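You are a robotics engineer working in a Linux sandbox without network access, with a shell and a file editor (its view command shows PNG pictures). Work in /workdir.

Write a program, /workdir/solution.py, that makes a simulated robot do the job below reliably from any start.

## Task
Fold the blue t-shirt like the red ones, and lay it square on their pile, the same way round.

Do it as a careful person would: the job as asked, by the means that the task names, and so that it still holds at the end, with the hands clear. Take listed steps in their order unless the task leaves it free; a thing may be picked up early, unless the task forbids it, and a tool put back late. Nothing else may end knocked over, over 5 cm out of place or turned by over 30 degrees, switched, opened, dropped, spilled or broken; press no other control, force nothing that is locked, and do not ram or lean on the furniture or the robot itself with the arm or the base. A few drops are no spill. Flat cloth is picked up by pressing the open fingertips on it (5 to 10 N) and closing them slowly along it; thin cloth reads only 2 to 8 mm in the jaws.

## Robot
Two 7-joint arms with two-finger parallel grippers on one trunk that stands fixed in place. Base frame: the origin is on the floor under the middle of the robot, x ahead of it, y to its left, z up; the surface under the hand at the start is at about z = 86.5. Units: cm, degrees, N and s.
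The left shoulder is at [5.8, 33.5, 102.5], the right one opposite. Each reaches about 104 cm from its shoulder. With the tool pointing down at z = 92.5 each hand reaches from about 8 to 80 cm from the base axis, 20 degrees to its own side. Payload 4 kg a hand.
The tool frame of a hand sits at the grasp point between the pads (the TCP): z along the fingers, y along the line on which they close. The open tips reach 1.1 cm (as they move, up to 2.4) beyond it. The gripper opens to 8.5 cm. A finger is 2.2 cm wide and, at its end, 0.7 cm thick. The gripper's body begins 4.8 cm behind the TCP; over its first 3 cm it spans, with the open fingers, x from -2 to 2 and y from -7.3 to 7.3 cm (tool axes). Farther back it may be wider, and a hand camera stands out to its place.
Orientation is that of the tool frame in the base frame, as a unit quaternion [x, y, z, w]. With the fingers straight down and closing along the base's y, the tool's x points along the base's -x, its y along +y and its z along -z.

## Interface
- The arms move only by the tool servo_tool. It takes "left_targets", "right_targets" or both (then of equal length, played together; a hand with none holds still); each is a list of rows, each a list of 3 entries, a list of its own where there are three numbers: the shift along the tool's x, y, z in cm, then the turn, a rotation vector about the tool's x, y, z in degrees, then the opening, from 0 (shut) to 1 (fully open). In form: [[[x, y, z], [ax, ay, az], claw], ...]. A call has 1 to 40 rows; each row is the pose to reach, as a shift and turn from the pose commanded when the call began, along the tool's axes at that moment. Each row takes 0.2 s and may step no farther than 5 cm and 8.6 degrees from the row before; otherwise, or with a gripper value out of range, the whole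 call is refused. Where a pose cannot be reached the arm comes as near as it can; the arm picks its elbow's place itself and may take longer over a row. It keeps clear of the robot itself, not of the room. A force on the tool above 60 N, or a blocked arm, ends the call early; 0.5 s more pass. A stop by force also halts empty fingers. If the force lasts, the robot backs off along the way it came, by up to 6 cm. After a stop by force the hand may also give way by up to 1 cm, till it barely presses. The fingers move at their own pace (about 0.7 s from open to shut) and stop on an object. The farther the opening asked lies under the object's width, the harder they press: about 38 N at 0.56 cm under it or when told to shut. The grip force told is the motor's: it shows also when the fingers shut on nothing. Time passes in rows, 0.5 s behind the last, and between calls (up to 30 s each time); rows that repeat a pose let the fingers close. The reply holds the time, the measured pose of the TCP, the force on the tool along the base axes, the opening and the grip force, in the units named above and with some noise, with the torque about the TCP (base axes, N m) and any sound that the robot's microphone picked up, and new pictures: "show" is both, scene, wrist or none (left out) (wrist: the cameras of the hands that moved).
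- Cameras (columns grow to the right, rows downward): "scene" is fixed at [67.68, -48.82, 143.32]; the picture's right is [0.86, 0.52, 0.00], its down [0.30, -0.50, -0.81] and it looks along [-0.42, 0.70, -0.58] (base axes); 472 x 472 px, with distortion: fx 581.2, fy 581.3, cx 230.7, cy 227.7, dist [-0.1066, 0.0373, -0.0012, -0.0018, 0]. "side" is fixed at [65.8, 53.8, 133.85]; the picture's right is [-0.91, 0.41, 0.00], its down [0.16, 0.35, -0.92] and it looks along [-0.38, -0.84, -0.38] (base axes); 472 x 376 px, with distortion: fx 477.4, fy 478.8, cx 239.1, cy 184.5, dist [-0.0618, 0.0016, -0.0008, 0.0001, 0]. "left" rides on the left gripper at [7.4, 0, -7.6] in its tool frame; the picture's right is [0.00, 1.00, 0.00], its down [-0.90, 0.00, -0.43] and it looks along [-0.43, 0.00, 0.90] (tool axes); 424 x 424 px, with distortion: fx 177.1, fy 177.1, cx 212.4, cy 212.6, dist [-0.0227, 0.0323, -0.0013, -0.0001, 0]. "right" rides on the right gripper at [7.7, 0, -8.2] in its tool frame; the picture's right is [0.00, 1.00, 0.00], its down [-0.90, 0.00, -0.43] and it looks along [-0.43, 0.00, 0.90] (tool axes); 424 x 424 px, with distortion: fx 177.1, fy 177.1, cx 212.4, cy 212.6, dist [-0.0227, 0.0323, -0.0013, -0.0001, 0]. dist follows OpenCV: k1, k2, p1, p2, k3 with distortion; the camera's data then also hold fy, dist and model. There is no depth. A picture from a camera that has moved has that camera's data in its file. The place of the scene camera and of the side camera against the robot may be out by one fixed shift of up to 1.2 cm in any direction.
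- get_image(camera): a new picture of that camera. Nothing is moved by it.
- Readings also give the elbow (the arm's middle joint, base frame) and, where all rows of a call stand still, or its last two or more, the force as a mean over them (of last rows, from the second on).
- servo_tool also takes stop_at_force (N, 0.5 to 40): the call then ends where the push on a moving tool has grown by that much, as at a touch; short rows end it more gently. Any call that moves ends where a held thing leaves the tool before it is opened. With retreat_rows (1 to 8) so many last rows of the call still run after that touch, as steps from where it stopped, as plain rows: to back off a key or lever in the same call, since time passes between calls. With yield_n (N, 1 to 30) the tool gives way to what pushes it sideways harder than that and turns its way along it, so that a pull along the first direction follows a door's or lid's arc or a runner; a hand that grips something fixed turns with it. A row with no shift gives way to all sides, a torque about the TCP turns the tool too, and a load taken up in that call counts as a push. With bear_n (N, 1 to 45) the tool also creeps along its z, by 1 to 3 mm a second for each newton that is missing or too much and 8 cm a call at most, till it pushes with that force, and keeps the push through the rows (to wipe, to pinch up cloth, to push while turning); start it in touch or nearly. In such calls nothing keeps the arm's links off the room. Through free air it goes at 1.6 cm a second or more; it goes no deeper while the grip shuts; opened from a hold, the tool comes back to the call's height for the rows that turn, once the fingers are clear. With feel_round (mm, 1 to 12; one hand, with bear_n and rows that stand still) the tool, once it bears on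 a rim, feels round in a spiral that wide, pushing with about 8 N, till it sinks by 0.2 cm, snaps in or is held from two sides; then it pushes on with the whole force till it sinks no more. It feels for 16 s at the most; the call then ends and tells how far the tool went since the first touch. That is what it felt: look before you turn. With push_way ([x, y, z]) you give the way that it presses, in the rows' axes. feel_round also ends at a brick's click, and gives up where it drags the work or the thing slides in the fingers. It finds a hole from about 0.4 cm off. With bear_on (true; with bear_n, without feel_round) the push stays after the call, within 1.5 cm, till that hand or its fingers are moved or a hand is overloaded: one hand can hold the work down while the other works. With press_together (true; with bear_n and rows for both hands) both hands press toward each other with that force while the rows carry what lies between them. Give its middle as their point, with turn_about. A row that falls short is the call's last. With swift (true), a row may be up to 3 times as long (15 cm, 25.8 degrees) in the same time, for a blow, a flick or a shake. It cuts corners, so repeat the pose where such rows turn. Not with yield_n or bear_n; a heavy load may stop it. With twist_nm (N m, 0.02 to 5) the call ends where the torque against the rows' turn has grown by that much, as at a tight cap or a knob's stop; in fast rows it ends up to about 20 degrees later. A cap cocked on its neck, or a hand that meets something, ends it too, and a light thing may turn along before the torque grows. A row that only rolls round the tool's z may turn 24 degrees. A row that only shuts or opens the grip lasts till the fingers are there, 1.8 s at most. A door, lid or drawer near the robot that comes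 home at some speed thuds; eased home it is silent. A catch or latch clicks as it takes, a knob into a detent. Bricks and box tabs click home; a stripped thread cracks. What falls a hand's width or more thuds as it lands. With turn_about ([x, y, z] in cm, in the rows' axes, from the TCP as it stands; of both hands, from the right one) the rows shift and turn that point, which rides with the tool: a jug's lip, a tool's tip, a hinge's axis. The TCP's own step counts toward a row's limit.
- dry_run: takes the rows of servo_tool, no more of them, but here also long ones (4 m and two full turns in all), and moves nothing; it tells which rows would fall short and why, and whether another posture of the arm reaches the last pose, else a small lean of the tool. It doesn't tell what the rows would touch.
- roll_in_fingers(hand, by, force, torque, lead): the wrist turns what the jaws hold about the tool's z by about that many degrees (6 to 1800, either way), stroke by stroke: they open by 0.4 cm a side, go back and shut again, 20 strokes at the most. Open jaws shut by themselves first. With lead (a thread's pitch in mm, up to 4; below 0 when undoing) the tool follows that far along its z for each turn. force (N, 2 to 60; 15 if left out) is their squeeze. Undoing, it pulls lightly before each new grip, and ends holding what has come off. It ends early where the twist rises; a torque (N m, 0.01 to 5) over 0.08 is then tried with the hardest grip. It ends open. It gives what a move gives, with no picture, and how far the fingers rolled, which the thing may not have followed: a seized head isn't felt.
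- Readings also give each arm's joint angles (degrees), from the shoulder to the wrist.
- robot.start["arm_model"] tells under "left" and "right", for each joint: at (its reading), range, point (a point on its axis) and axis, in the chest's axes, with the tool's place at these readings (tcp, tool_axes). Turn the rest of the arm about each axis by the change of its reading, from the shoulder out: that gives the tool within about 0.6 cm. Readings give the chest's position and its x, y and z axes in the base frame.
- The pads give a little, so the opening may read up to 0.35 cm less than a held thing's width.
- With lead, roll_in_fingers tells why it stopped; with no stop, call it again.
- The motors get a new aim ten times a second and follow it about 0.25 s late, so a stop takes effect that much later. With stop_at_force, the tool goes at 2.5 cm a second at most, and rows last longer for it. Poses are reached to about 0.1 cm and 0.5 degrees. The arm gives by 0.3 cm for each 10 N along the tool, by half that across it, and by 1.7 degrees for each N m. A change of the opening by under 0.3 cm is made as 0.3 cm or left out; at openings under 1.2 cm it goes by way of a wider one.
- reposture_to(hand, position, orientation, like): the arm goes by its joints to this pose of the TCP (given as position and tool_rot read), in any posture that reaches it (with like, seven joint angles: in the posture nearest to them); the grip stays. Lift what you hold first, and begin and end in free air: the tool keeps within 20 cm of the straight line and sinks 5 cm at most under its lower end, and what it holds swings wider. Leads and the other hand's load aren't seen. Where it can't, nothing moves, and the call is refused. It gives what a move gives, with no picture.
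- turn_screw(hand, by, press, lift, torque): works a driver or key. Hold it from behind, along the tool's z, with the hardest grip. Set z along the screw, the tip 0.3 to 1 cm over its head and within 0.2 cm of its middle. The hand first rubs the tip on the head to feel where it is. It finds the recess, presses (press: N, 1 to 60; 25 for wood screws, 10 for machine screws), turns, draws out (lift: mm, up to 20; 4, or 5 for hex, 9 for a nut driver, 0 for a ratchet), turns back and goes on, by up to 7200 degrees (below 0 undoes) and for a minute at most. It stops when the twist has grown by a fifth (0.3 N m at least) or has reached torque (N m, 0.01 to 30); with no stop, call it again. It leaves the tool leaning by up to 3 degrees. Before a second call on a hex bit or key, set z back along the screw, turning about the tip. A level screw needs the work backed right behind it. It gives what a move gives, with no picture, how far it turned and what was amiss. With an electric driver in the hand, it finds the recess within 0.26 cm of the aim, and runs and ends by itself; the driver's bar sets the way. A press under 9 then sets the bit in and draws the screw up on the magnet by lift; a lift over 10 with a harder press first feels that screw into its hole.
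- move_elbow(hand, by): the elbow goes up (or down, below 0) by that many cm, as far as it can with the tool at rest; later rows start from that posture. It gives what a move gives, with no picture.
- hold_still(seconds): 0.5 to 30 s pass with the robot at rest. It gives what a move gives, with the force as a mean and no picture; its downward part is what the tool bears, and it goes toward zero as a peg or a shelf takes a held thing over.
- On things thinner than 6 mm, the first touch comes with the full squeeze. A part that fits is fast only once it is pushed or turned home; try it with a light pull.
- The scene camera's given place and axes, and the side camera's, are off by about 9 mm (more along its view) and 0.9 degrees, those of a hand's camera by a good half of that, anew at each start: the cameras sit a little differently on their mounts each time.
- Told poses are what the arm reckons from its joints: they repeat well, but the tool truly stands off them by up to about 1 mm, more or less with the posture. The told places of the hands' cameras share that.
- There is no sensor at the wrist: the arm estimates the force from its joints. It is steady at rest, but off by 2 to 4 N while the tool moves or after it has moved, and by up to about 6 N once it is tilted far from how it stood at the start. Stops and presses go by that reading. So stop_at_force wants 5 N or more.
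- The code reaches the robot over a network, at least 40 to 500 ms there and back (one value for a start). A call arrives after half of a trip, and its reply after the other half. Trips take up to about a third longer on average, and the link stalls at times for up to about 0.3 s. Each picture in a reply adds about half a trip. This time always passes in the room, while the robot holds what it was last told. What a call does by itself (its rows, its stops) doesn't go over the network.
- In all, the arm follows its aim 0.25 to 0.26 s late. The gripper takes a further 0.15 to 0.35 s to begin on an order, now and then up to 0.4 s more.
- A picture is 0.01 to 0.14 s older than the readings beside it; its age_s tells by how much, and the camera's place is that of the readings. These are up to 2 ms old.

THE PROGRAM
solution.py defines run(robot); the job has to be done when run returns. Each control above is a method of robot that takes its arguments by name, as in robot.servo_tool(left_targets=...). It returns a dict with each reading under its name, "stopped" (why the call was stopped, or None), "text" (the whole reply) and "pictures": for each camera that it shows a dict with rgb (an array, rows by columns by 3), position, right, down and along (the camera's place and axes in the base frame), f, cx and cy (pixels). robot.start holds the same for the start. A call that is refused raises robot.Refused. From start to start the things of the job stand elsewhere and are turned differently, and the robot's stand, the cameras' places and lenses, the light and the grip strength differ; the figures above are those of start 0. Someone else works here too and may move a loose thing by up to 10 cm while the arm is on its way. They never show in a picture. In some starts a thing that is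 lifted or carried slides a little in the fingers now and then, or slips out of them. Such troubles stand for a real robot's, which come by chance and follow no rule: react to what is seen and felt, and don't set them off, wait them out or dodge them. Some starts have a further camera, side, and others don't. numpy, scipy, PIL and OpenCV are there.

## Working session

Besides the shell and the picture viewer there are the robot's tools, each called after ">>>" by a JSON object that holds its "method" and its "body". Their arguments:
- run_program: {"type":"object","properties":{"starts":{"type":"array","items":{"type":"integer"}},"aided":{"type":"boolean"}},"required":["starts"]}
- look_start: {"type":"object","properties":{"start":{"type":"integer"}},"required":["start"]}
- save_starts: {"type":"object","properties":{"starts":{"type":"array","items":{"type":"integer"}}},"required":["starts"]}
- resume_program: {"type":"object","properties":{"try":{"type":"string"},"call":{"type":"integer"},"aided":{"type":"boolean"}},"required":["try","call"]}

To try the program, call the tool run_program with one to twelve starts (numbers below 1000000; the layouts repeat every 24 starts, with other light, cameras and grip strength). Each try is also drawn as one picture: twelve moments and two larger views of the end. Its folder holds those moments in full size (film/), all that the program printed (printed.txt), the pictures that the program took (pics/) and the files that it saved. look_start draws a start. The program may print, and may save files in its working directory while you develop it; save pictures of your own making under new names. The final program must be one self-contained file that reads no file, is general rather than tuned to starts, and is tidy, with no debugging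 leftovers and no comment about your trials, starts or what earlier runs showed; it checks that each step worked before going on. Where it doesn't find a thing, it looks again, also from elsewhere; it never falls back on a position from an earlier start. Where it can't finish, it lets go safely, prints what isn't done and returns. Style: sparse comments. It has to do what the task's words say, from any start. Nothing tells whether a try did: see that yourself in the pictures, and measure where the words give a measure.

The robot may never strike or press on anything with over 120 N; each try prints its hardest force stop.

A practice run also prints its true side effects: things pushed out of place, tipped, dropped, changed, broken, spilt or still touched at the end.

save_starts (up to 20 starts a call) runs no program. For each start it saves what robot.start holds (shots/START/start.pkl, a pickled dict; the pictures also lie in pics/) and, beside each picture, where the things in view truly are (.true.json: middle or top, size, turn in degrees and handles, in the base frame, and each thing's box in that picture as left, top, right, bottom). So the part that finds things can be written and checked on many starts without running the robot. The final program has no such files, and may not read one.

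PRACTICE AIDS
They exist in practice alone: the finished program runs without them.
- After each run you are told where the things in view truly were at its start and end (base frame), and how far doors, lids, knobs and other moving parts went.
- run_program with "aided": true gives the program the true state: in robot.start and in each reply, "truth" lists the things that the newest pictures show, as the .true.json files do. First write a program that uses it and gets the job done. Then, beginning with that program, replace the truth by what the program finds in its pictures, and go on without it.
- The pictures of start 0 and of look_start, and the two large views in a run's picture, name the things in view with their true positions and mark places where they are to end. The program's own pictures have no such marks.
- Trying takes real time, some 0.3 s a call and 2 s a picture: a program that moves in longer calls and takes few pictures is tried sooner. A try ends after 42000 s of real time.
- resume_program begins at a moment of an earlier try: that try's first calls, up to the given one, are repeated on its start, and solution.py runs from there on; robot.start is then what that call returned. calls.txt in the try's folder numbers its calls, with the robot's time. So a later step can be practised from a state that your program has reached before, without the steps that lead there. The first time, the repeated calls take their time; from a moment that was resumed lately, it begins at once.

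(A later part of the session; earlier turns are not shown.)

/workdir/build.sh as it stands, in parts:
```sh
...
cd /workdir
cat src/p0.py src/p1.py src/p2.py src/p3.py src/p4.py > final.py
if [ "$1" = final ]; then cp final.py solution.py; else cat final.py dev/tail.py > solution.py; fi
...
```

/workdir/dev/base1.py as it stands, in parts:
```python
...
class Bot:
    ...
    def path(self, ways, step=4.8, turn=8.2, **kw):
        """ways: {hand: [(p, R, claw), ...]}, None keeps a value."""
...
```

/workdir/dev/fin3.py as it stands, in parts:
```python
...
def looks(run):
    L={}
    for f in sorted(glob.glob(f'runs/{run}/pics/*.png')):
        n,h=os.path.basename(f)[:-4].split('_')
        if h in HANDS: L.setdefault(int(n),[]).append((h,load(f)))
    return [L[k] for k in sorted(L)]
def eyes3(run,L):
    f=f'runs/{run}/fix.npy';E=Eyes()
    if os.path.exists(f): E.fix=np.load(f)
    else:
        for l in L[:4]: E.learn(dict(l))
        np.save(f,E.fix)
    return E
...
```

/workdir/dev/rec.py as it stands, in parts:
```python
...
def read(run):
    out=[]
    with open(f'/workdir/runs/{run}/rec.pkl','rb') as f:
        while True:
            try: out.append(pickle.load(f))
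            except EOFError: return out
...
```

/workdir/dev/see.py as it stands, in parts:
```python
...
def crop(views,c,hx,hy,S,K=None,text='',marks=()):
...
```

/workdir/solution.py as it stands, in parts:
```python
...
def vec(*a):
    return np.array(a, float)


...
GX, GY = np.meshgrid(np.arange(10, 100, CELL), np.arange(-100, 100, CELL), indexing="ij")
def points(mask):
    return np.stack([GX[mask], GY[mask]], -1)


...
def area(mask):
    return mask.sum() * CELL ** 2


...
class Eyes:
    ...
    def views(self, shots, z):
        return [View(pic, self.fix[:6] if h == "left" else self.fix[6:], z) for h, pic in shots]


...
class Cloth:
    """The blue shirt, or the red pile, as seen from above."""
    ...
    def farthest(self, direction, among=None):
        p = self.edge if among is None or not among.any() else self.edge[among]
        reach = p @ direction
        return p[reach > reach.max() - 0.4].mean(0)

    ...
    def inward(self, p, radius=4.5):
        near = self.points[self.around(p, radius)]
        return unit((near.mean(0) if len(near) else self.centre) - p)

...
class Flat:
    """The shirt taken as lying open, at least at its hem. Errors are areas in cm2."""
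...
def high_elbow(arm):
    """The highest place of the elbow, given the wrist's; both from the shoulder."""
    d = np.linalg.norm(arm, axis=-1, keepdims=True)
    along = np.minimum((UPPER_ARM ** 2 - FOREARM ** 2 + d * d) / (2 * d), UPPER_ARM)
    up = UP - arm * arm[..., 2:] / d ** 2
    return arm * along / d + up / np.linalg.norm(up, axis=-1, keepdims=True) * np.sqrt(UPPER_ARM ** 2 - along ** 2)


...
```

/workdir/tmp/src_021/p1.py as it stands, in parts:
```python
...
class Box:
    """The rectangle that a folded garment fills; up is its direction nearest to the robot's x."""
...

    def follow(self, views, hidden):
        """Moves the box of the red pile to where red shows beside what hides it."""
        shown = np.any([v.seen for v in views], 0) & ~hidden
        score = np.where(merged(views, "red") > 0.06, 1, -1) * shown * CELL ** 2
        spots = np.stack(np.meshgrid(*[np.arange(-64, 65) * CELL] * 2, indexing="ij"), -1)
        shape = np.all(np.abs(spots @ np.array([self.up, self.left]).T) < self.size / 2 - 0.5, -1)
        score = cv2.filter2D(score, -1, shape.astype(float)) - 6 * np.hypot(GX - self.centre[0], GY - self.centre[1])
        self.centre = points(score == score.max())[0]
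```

View /workdir/tmp/z24.png

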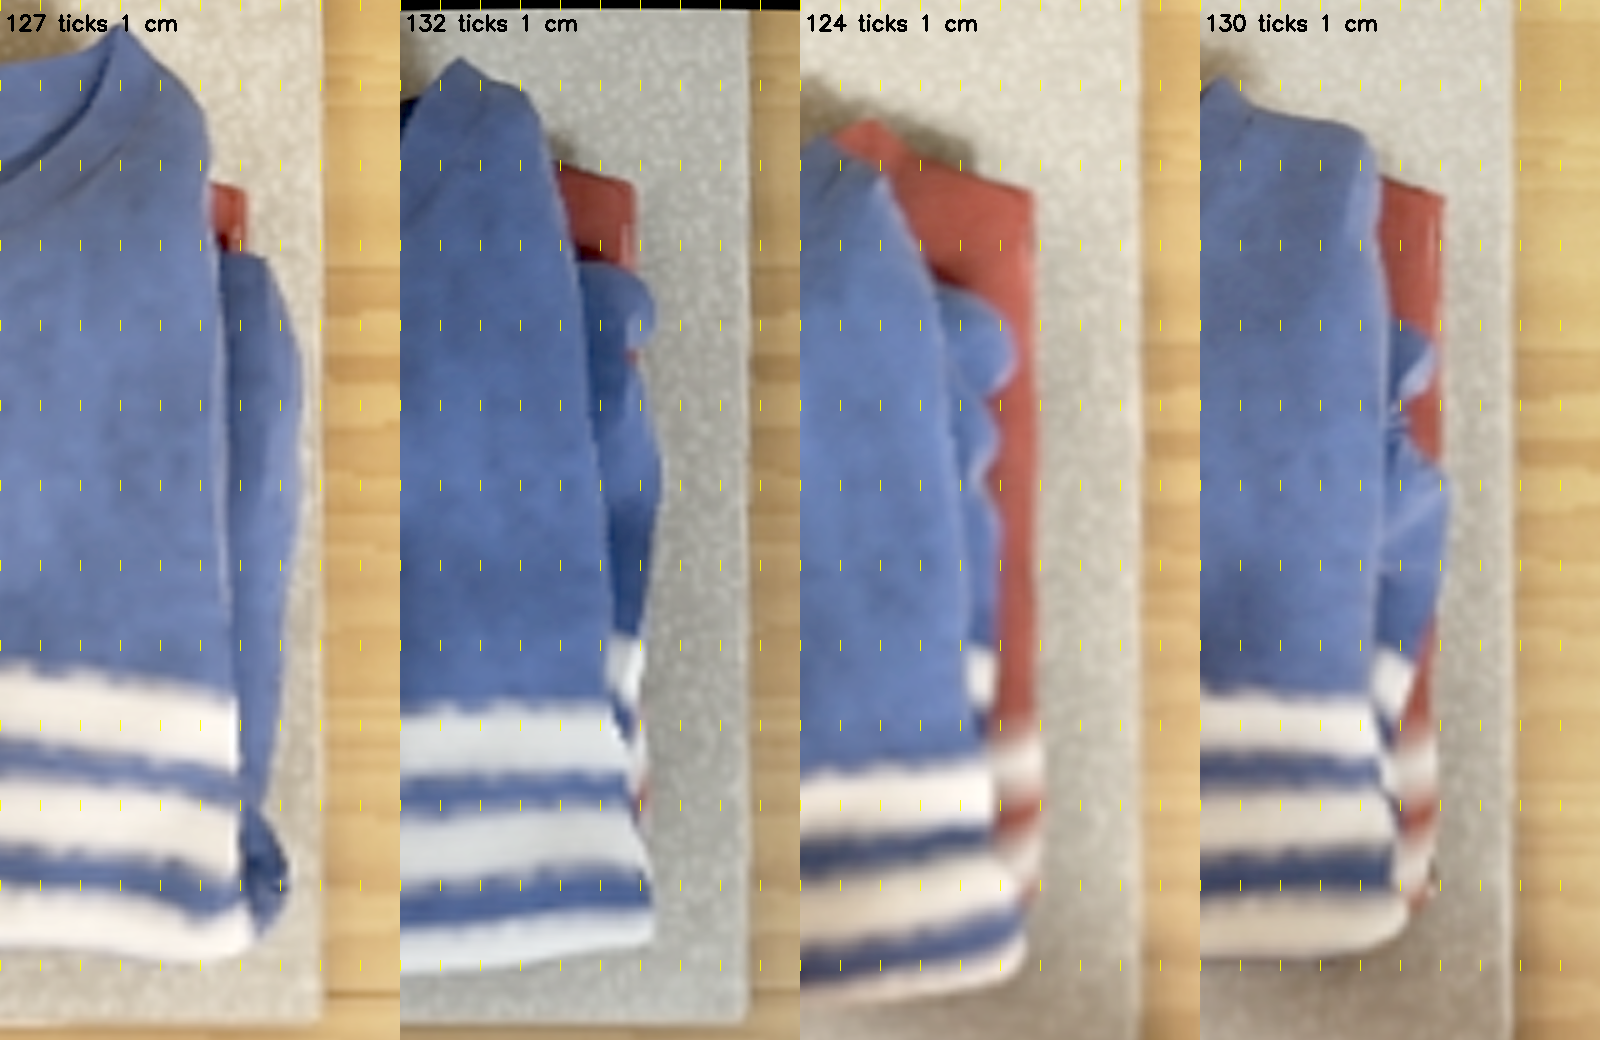

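```bash
cd /workdir; for r in runs/023_* runs/024_*; do echo $r $(stat -c %y $r/solution.py | cut -c12-16) $(stat -c %y $r/film.png | cut -c12-16); done; cat > tmp/e17.py <<'E'
import sys;sys.path[:0]=['/workdir/dev']
from fin3 import *
cols=[]
for run in sys.argv[2:]:
    L=looks(run);E=eyes3(run,L)
    two=[l for l in L if len(l)==2][-4:]
    c=None;ims=[]
    cl=[Cloth(E.views(l,z),within=(GX>15)&(GX<92)) for l,z in zip(two,(87,87.5,87.5,88.5))]
    c=vec(cl[2].points[:,0].min()+22,cl[2].centre[1])
    for l,z,k in list(zip(two,(87,87.5,87.5,88.5),range(4)))[2:]:
        ims.append(crop(E.views(l,z),c if k<3 else c-[10,0],24 if k<3 else 14,12.5,3,None,run[9:]))
    sh=[l[-1] for l in L[-4:]];cc=np.mean([s[1]['position'][:2] for s in sh],0)-[2.6,0]
    ims.append(crop(E.views(sh,92.0),cc,14,12.5,3))
    cols.append(np.vstack(ims))
cv2.imwrite(sys.argv[1],np.hstack(cols))
E
python3 tmp/e17.py tmp/s1.png 024_start127 024_start132 023_start124 021_start130 024_start137 024_start128; python3 tmp/e17.py tmp/s2.png 023_start{123,125,142} 024_start{134,138,140}
```

```text
runs/023_start123 21:16 00:00
runs/023_start124 21:16 00:00
runs/023_start125 21:16 00:00
runs/023_start142 21:16 00:00
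runs/024_start127 01:22 00:00
runs/024_start128 01:22 00:00
runs/024_start132 01:23 00:00
runs/024_start134 01:22 00:00
runs/024_start137 01:22 00:00
runs/024_start138 01:23 00:00
runs/024_start139 01:22 00:00
runs/024_start140 01:22 00:00
```

View /workdir/tmp/s1.png

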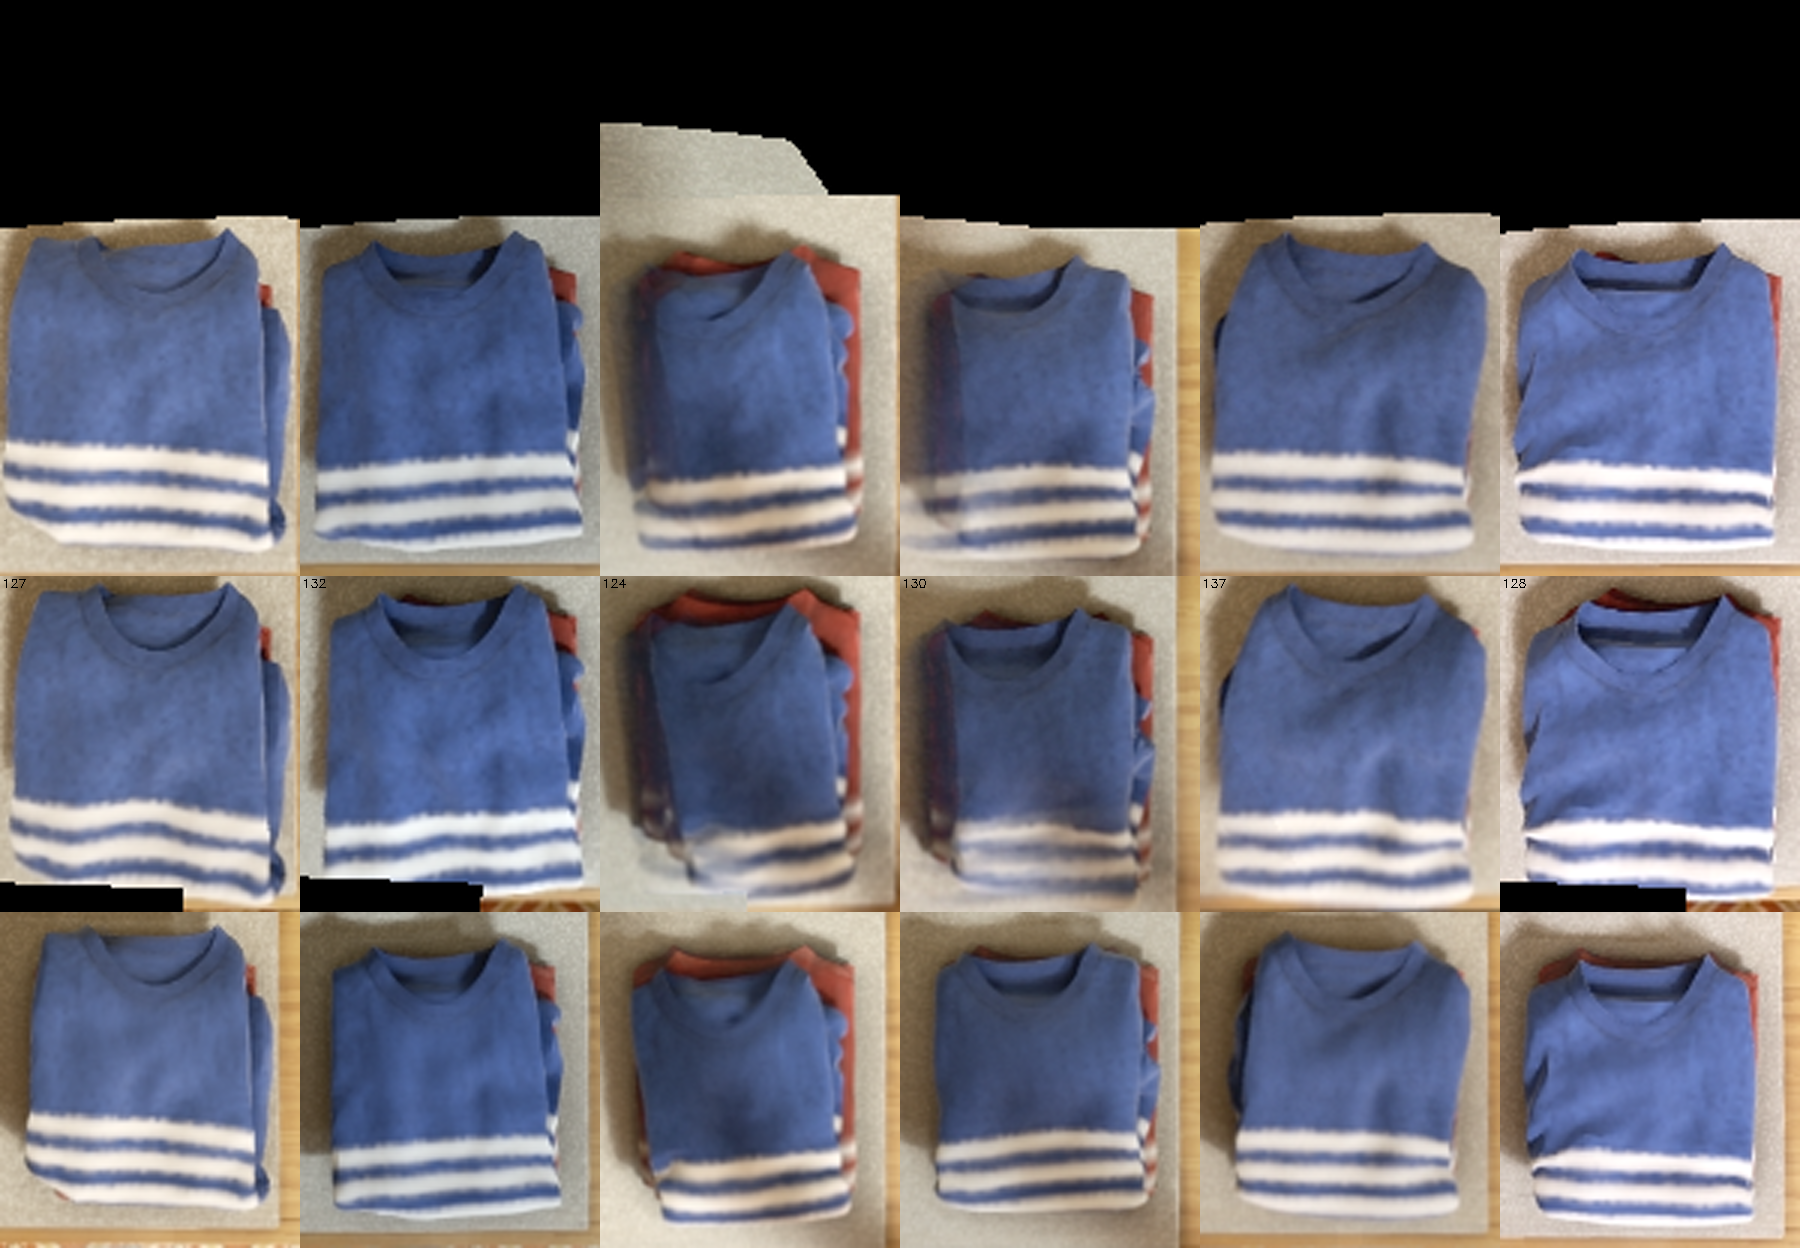

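View /workdir/tmp/s2.png

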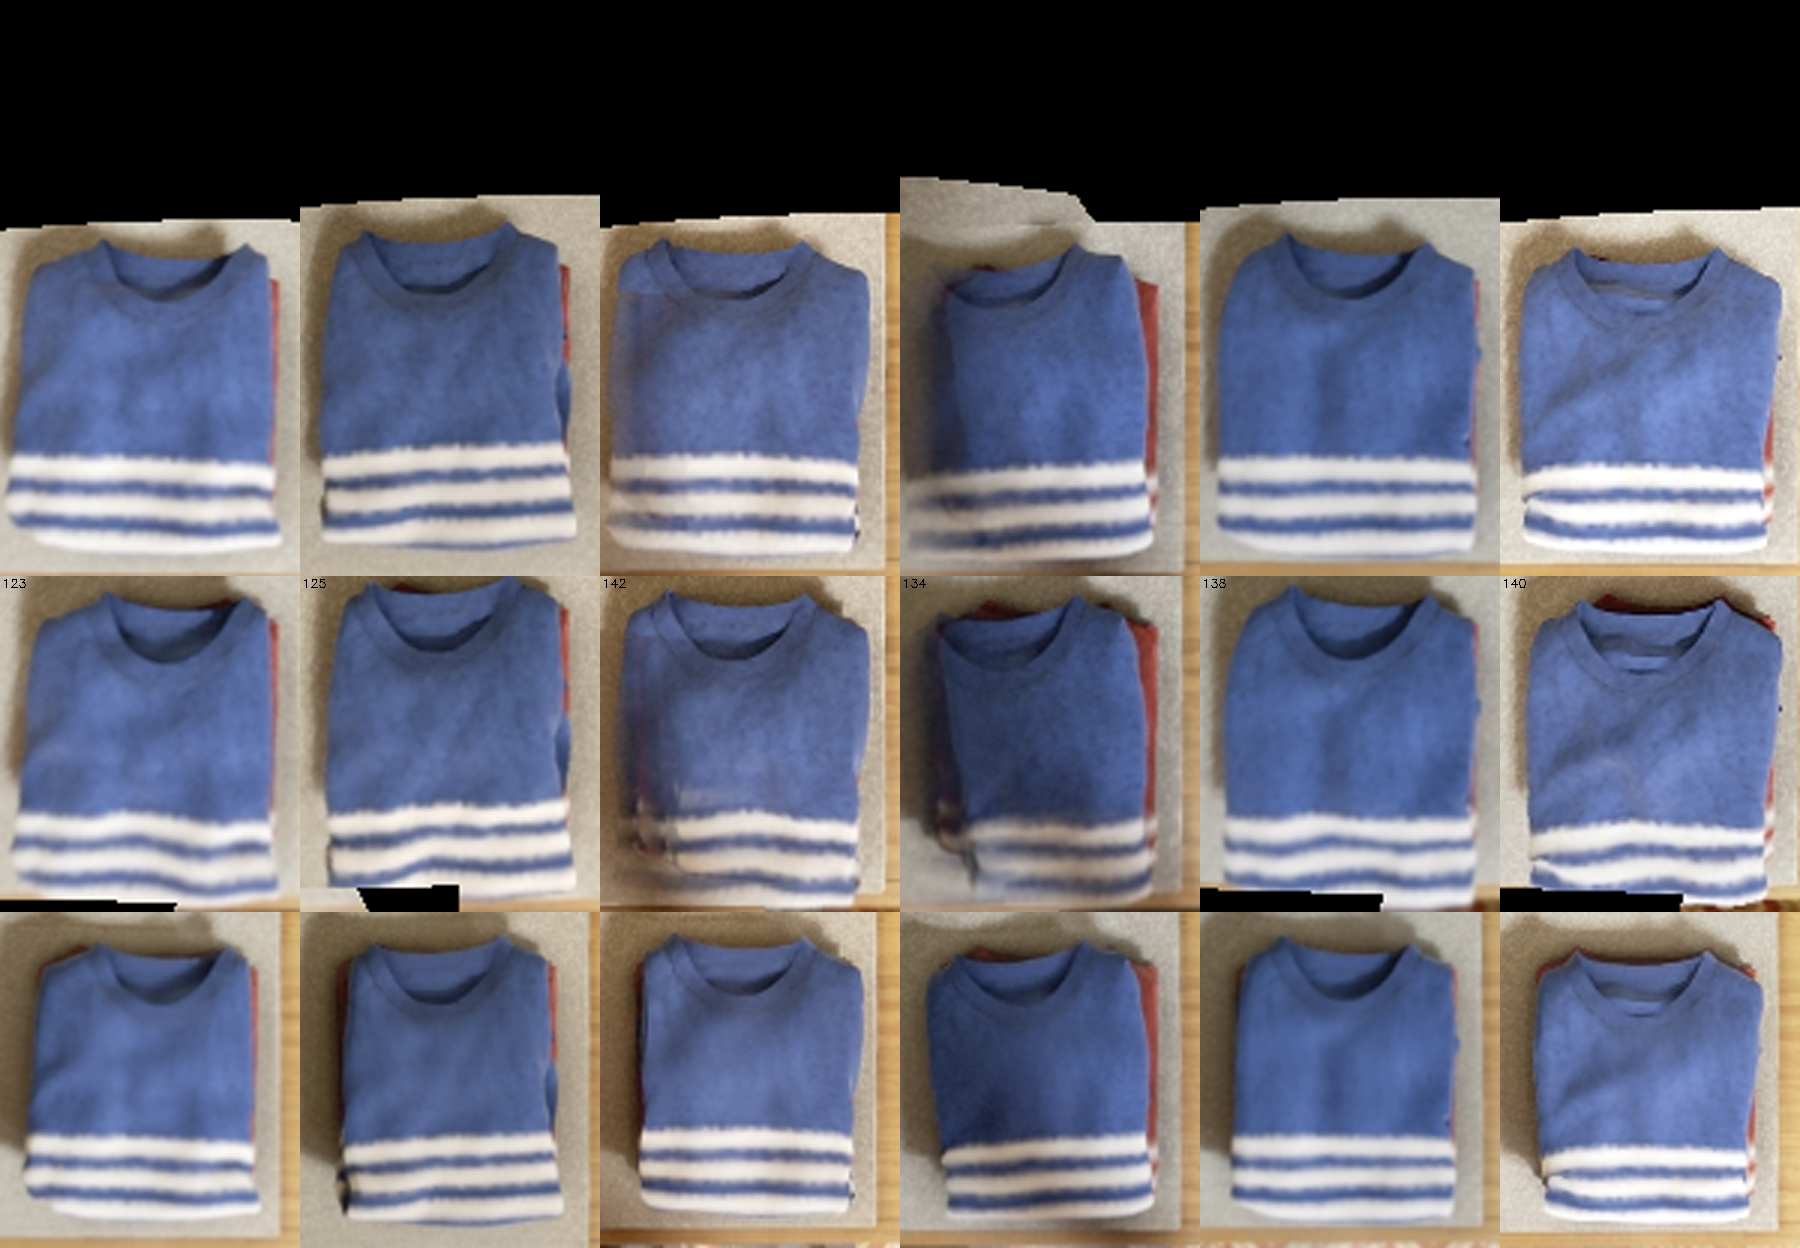

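```bash
cd /workdir; sed -i 's/two=\[l for l in L if len(l)==2\]\[-4:\]/two=[l for l in L if len(l)==2 and l[1][1]["position"][2]>128][-4:]/' tmp/e17.py; python3 tmp/e17.py tmp/s1.png 024_start127 024_start132 023_start124 021_start130 024_start137 024_start128; python3 tmp/e17.py tmp/s2.png 023_start{123,125,142} 024_start{134,138,140}
```

```text
(no output)
```

View /workdir/tmp/s1.png

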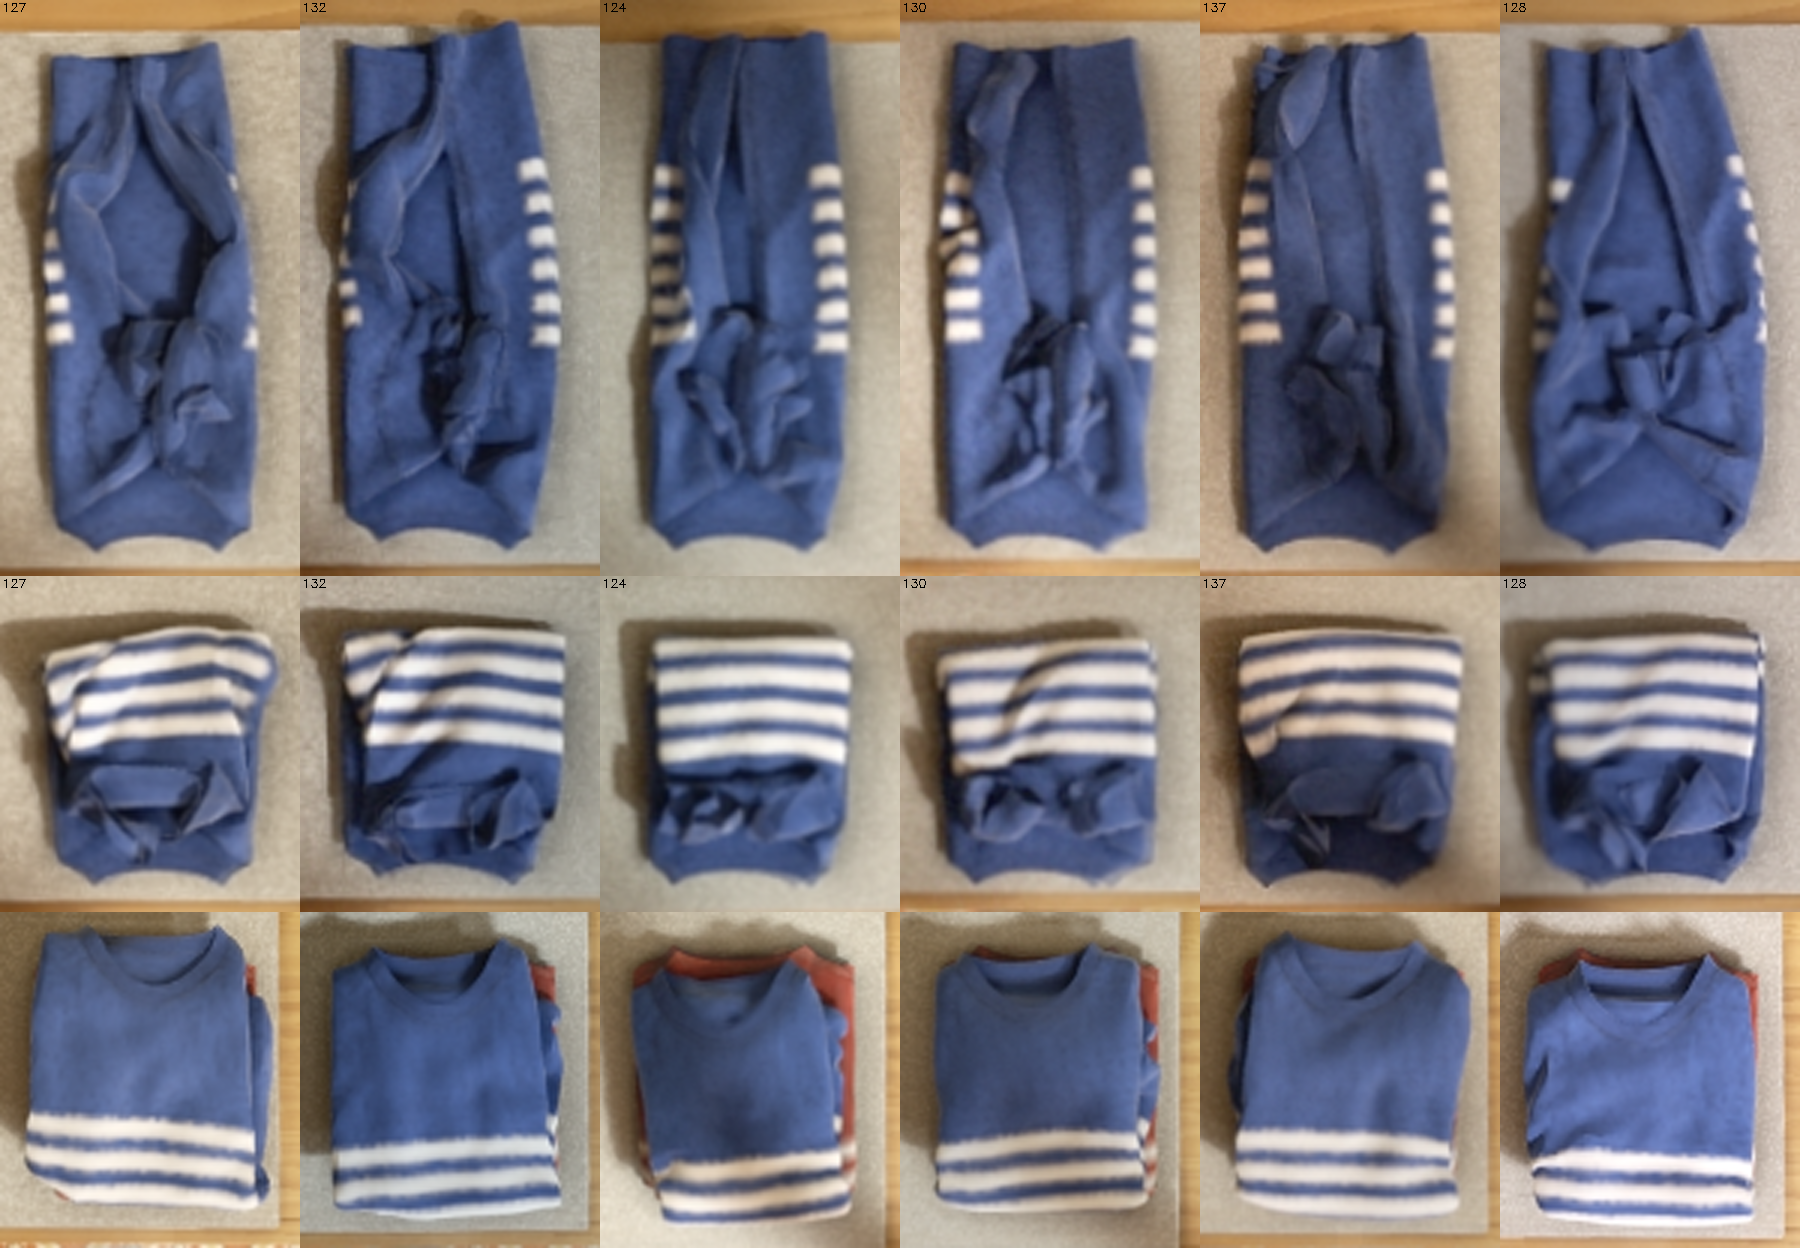

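View /workdir/tmp/s2.png

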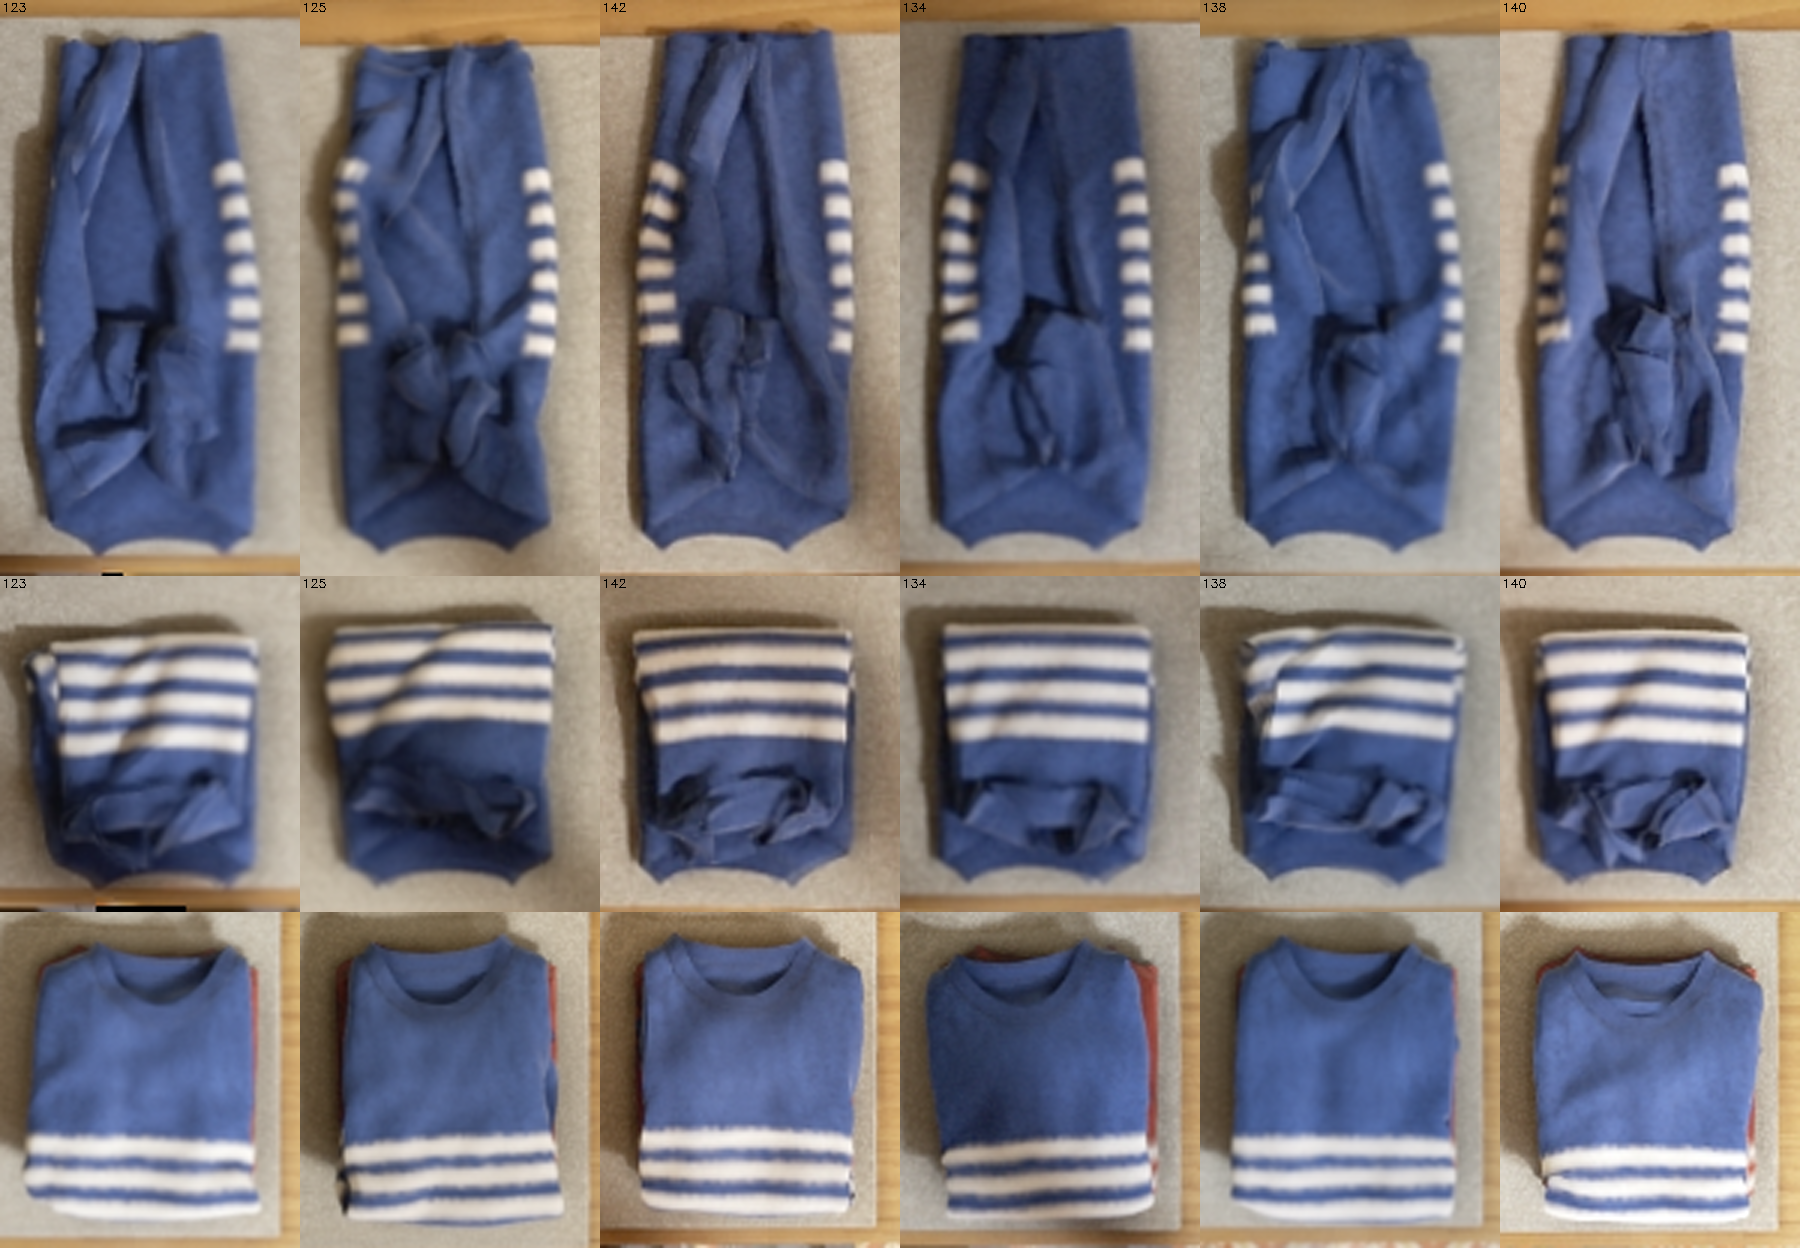

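```bash
cd /workdir; cp solution.py tmp/solution_024.py; cp -r src tmp/src_024; for r in runs/021_start122 runs/023_start123 runs/024_start{127,132,134,140}; do echo $r $(stat -c '%y' $r | cut -c6-16) $(stat -c '%z' $r/film.png | cut -c6-16) $(stat -c '%z' $r/printed.txt | cut -c6-16); done; tail -1 runs/021_start122/log.txt | cut -c1-40
cat > tmp/e18.py <<'E'
import sys;sys.path[:0]=['/workdir/dev']
from fin3 import *
for run in sys.argv[1:]:
    L=looks(run);E=eyes3(run,L)
    two=[l for l in L if len(l)==2 and l[1][1]["position"][2]>128][-4:]
    cl=[Cloth(E.views(l,z),within=(GX>15)&(GX<92)) for l,z in zip(two,(87,87.5,87.5,88.5))]
    if area(cl[0].mask)<1200: print(run,'-');continue
    pose=Flat(cl[0]).pose;half=9.15;out=[]
    local=pose.local(cl[1].edge);wide=np.abs(local[:,1])>half+2
    for side in(-1,1):
        mine=side*local[:,1]>0
        tip=cl[1].farthest(side*pose.left+0.15*pose.up,wide&mine);x,y=pose.local(tip+1.4*cl[1].inward(tip))
        e=min(2*half+0.4-abs(y),2.0);out.append(f"y{abs(y):.1f} line{(abs(y)+e)/2:.1f}")
    p=pose.local(cl[2].points);top=p[:,0].max()
    def ed(p,a,b):
        q=p[(p[:,0]>a)&(p[:,0]<b),1];return np.quantile(q,[.01,.99]).round(1)
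    s=pose.local(points(cl[3].stripes));s=s[s[:,0]>s[:,0].max()-3.5]
    print(run[4:],'L',out[0],'R',out[1],'| hem',ed(p,0,6),'waist',ed(p,10,15),'mid',ed(p,20,24),'chest',ed(p,29,33),'shoulder',ed(p,35,39),'| flap stripes',np.quantile(s[:,1],[.01,.99]).round(1))
E
python3 tmp/e18.py 021_start{120,121,122,130} 023_start{123,124,125,142} 024_start{127,128,132,134,137,138,139,140}
```

```text
runs/021_start122 12-31 19:37 12-31 19:29 12-31 19:28
runs/023_start123 01-01 01:18 12-31 22:13 12-31 22:13
runs/024_start127 01-01 07:45 01-01 03:04 01-01 03:03
runs/024_start132 01-01 07:45 01-01 04:32 01-01 04:30
runs/024_start134 01-01 07:45 01-01 05:44 01-01 05:43
runs/024_start140 01-01 07:45 01-01 02:56 01-01 02:55
85 servo_tool t 298.1 real 5297  | l [38
start120 L y19.1 line9.3 R y16.4 line9.2 | hem [-7.2  7.8] waist [-8.2  8.6] mid [-8.9  9.1] chest [-9.4  8.6] shoulder [-8.2  8.3] | flap stripes [-8.5  8.3]
start121 L y16.9 line9.3 R y17.1 line9.3 | hem [-7.1  7.2] waist [-6.4  8.1] mid [-8.2  8.4] chest [-9.2  7.8] shoulder [-9.3  7.7] | flap stripes [-8.5  6.8]
start122 L y16.8 line9.3 R y16.9 line9.3 | hem [-6.5  7.2] waist [-7.8  8.7] mid [-8.8  8.7] chest [-8.5  8.7] shoulder [-8.5  8.5] | flap stripes [-8.4  7.5]
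start130 L y17.8 line9.3 R y17.0 line9.3 | hem [-7.3  8.2] waist [-8.   8.5] mid [-8.2  8.8] chest [-8.6  8.2] shoulder [-8.4  8.1] | flap stripes [-7.8  7.9]
start123 L y17.5 line9.3 R y15.9 line8.9 | hem [-7.  7.] waist [-8.   7.8] mid [-9.2  8.8] chest [-9.9  8.5] shoulder [-9.2  8.4] | flap stripes [-7.9  7.5]
start124 L y15.8 line8.9 R y13.9 line7.9 | hem [-7.  7.] waist [-7.4  7.6] mid [-7.1  8.1] chest [-7.8  8.2] shoulder [-8.1  7.9] | flap stripes [-7.3  7.7]
start125 L y17.0 line9.3 R y15.8 line8.9 | hem [-7.8  7.3] waist [-8.5  8.5] mid [-8.3  8.7] chest [-9.   7.7] shoulder [-8.5  8.2] | flap stripes [-8.3  7.7]
start142 L y16.3 line9.1 R y17.8 line9.3 | hem [-7.1  7.4] waist [-8.   8.2] mid [-8.4  8.3] chest [-8.8  8.4] shoulder [-8.5  8.5] | flap stripes [-8.1  8. ]
start127 L y18.6 line9.3 R y16.3 line9.2 | hem [-8.   6.5] waist [-8.1  7.9] mid [-8.3  8.5] chest [-8.7  8.6] shoulder [-8.3  8. ] | flap stripes [-7.7  6.8]
024_start128 -
start132 L y17.8 line9.3 R y15.5 line8.7 | hem [-7.9  7.2] waist [-8.   8.3] mid [-8.4  8.9] chest [-9.   8.5] shoulder [-8.8  7.5] | flap stripes [-7.7  8.6]
start134 L y17.0 line9.3 R y15.9 line9.0 | hem [-7.1  7.4] waist [-7.9  7.9] mid [-8.1  8.4] chest [-9.1  8.9] shoulder [-8.9  8.4] | flap stripes [-7.9  7.9]
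start137 L y17.2 line9.3 R y16.2 line9.1 | hem [-6.9  7.8] waist [-7.9  8.3] mid [-8.2  8.5] chest [-9.  8.] shoulder [-8.9  7.3] | flap stripes [-7.7  7.8]
start138 L y17.4 line9.3 R y15.8 line8.9 | hem [-7.5  7.5] waist [-7.4  8.9] mid [-8.1  9.4] chest [-8.7  9. ] shoulder [-8.6  8.2] | flap stripes [-7.7  8.6]
start139 L y17.4 line9.3 R y17.2 line9.3 | hem [-6.9  7.3] waist [-6.8  8.2] mid [-8.3  8.6] chest [-9.2  8.6] shoulder [-9.3  8.1] | flap stripes [-7.8  7.6]
start140 L y17.0 line9.3 R y16.0 line9.0 | hem [-6.3  7.7] waist [-6.7  8.5] mid [-7.   8.8] chest [-8.5  8.3] shoulder [-8.2  7.8] | flap stripes [-7.7  8. ]
```

```bash
cd /workdir; python3 - <<'E'
def rep(a,b):
    global s
    assert s.count(a)==1,a
    s=s.replace(a,b)
p='src/p1.py';s=open(p).read()
rep('''    def follow(self, views, hidden):''','''    def mind_layers(self, cloth):
        """Counts as overhang what shows beside the top layer, whose sides run from its shoulders to its stripes' ends."""
        for outward in (self.left, -self.left):
            axes = np.array([self.up, outward]).T
            x, y = ((cloth.edge - self.centre) @ axes).T
            stripes = (points(cloth.stripes) - self.centre) @ axes
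            near, far = stripes[:, 0].mean(), x[y > 0].max() - 3.5
            side = np.interp(x, [near, far], [np.quantile(stripes[:, 1], 0.99), y[x > far].max()]) + 0.4
            out = np.where((x > near) & (x < far), y - side, 0)
            if out.max() > self.overhang:
                self.overhang, self.bulge = out.max(), (outward, cloth.edge[out.argmax()])

    def follow(self, views, hidden):''')
open(p,'w').write(s)
E
./build.sh final; cat > tmp/e19.py <<'E'
import sys;sys.path[:0]=['/workdir/dev']
from fin3 import *
for run in sys.argv[1:]:
    L=looks(run);E=eyes3(run,L);sh=[[s for s in l if s[0]=='right'][0] for l in L[-4:]]
    cl=Cloth(E.views(sh,92.0),within=(GX>15)&(GX<92));b=Box(cl);o=b.overhang;b.overhang=-9;b.mind_layers(cl)
    print(run[4:],'outline %.1f  layers %.1f'%(o,b.overhang),'LR'[int(b.bulge[0][1]<0)],'at %.0f'%((b.bulge[1]-b.centre)@b.up))
E
python3 tmp/e19.py 020_start{96,102,105,107,109,111,112,119} 021_start{120,121,122,130} 023_start{123,124,125,142} 024_start{127,128,132,134,137,138,139,140}
```

```text
start96 outline 0.7  layers 0.8 R at -7
start102 outline 1.0  layers 0.6 L at -2
start105 outline 0.6  layers 0.8 R at -5
start107 outline 0.5  layers 0.8 L at 3
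start109 outline 0.4  layers 0.6 L at -0
start111 outline 0.4  layers 0.8 L at 0
start112 outline 0.5  layers 1.1 R at -1
start119 outline 0.9  layers 0.5 L at 2
start120 outline 0.7  layers 1.1 L at 3
start121 outline 0.6  layers 1.6 R at -7
start122 outline 1.1  layers 0.6 R at -3
start130 outline 1.0  layers 1.8 R at -2
start123 outline 0.7  layers 0.7 L at -3
start124 outline 0.9  layers 1.5 R at 6
start125 outline 0.7  layers 0.8 L at -7
start142 outline 0.5  layers 0.8 L at -7
start127 outline 0.3  layers 1.8 R at 4
start128 outline 0.4  layers 0.8 L at -4
start132 outline 0.6  layers 1.9 R at 6
start134 outline 0.4  layers 0.7 L at -4
start137 outline 0.8  layers 1.4 L at 0
start138 outline 0.5  layers 0.6 R at 3
start139 outline 0.4  layers 0.5 L at -6
start140 outline 0.7  layers 1.2 L at -6
```

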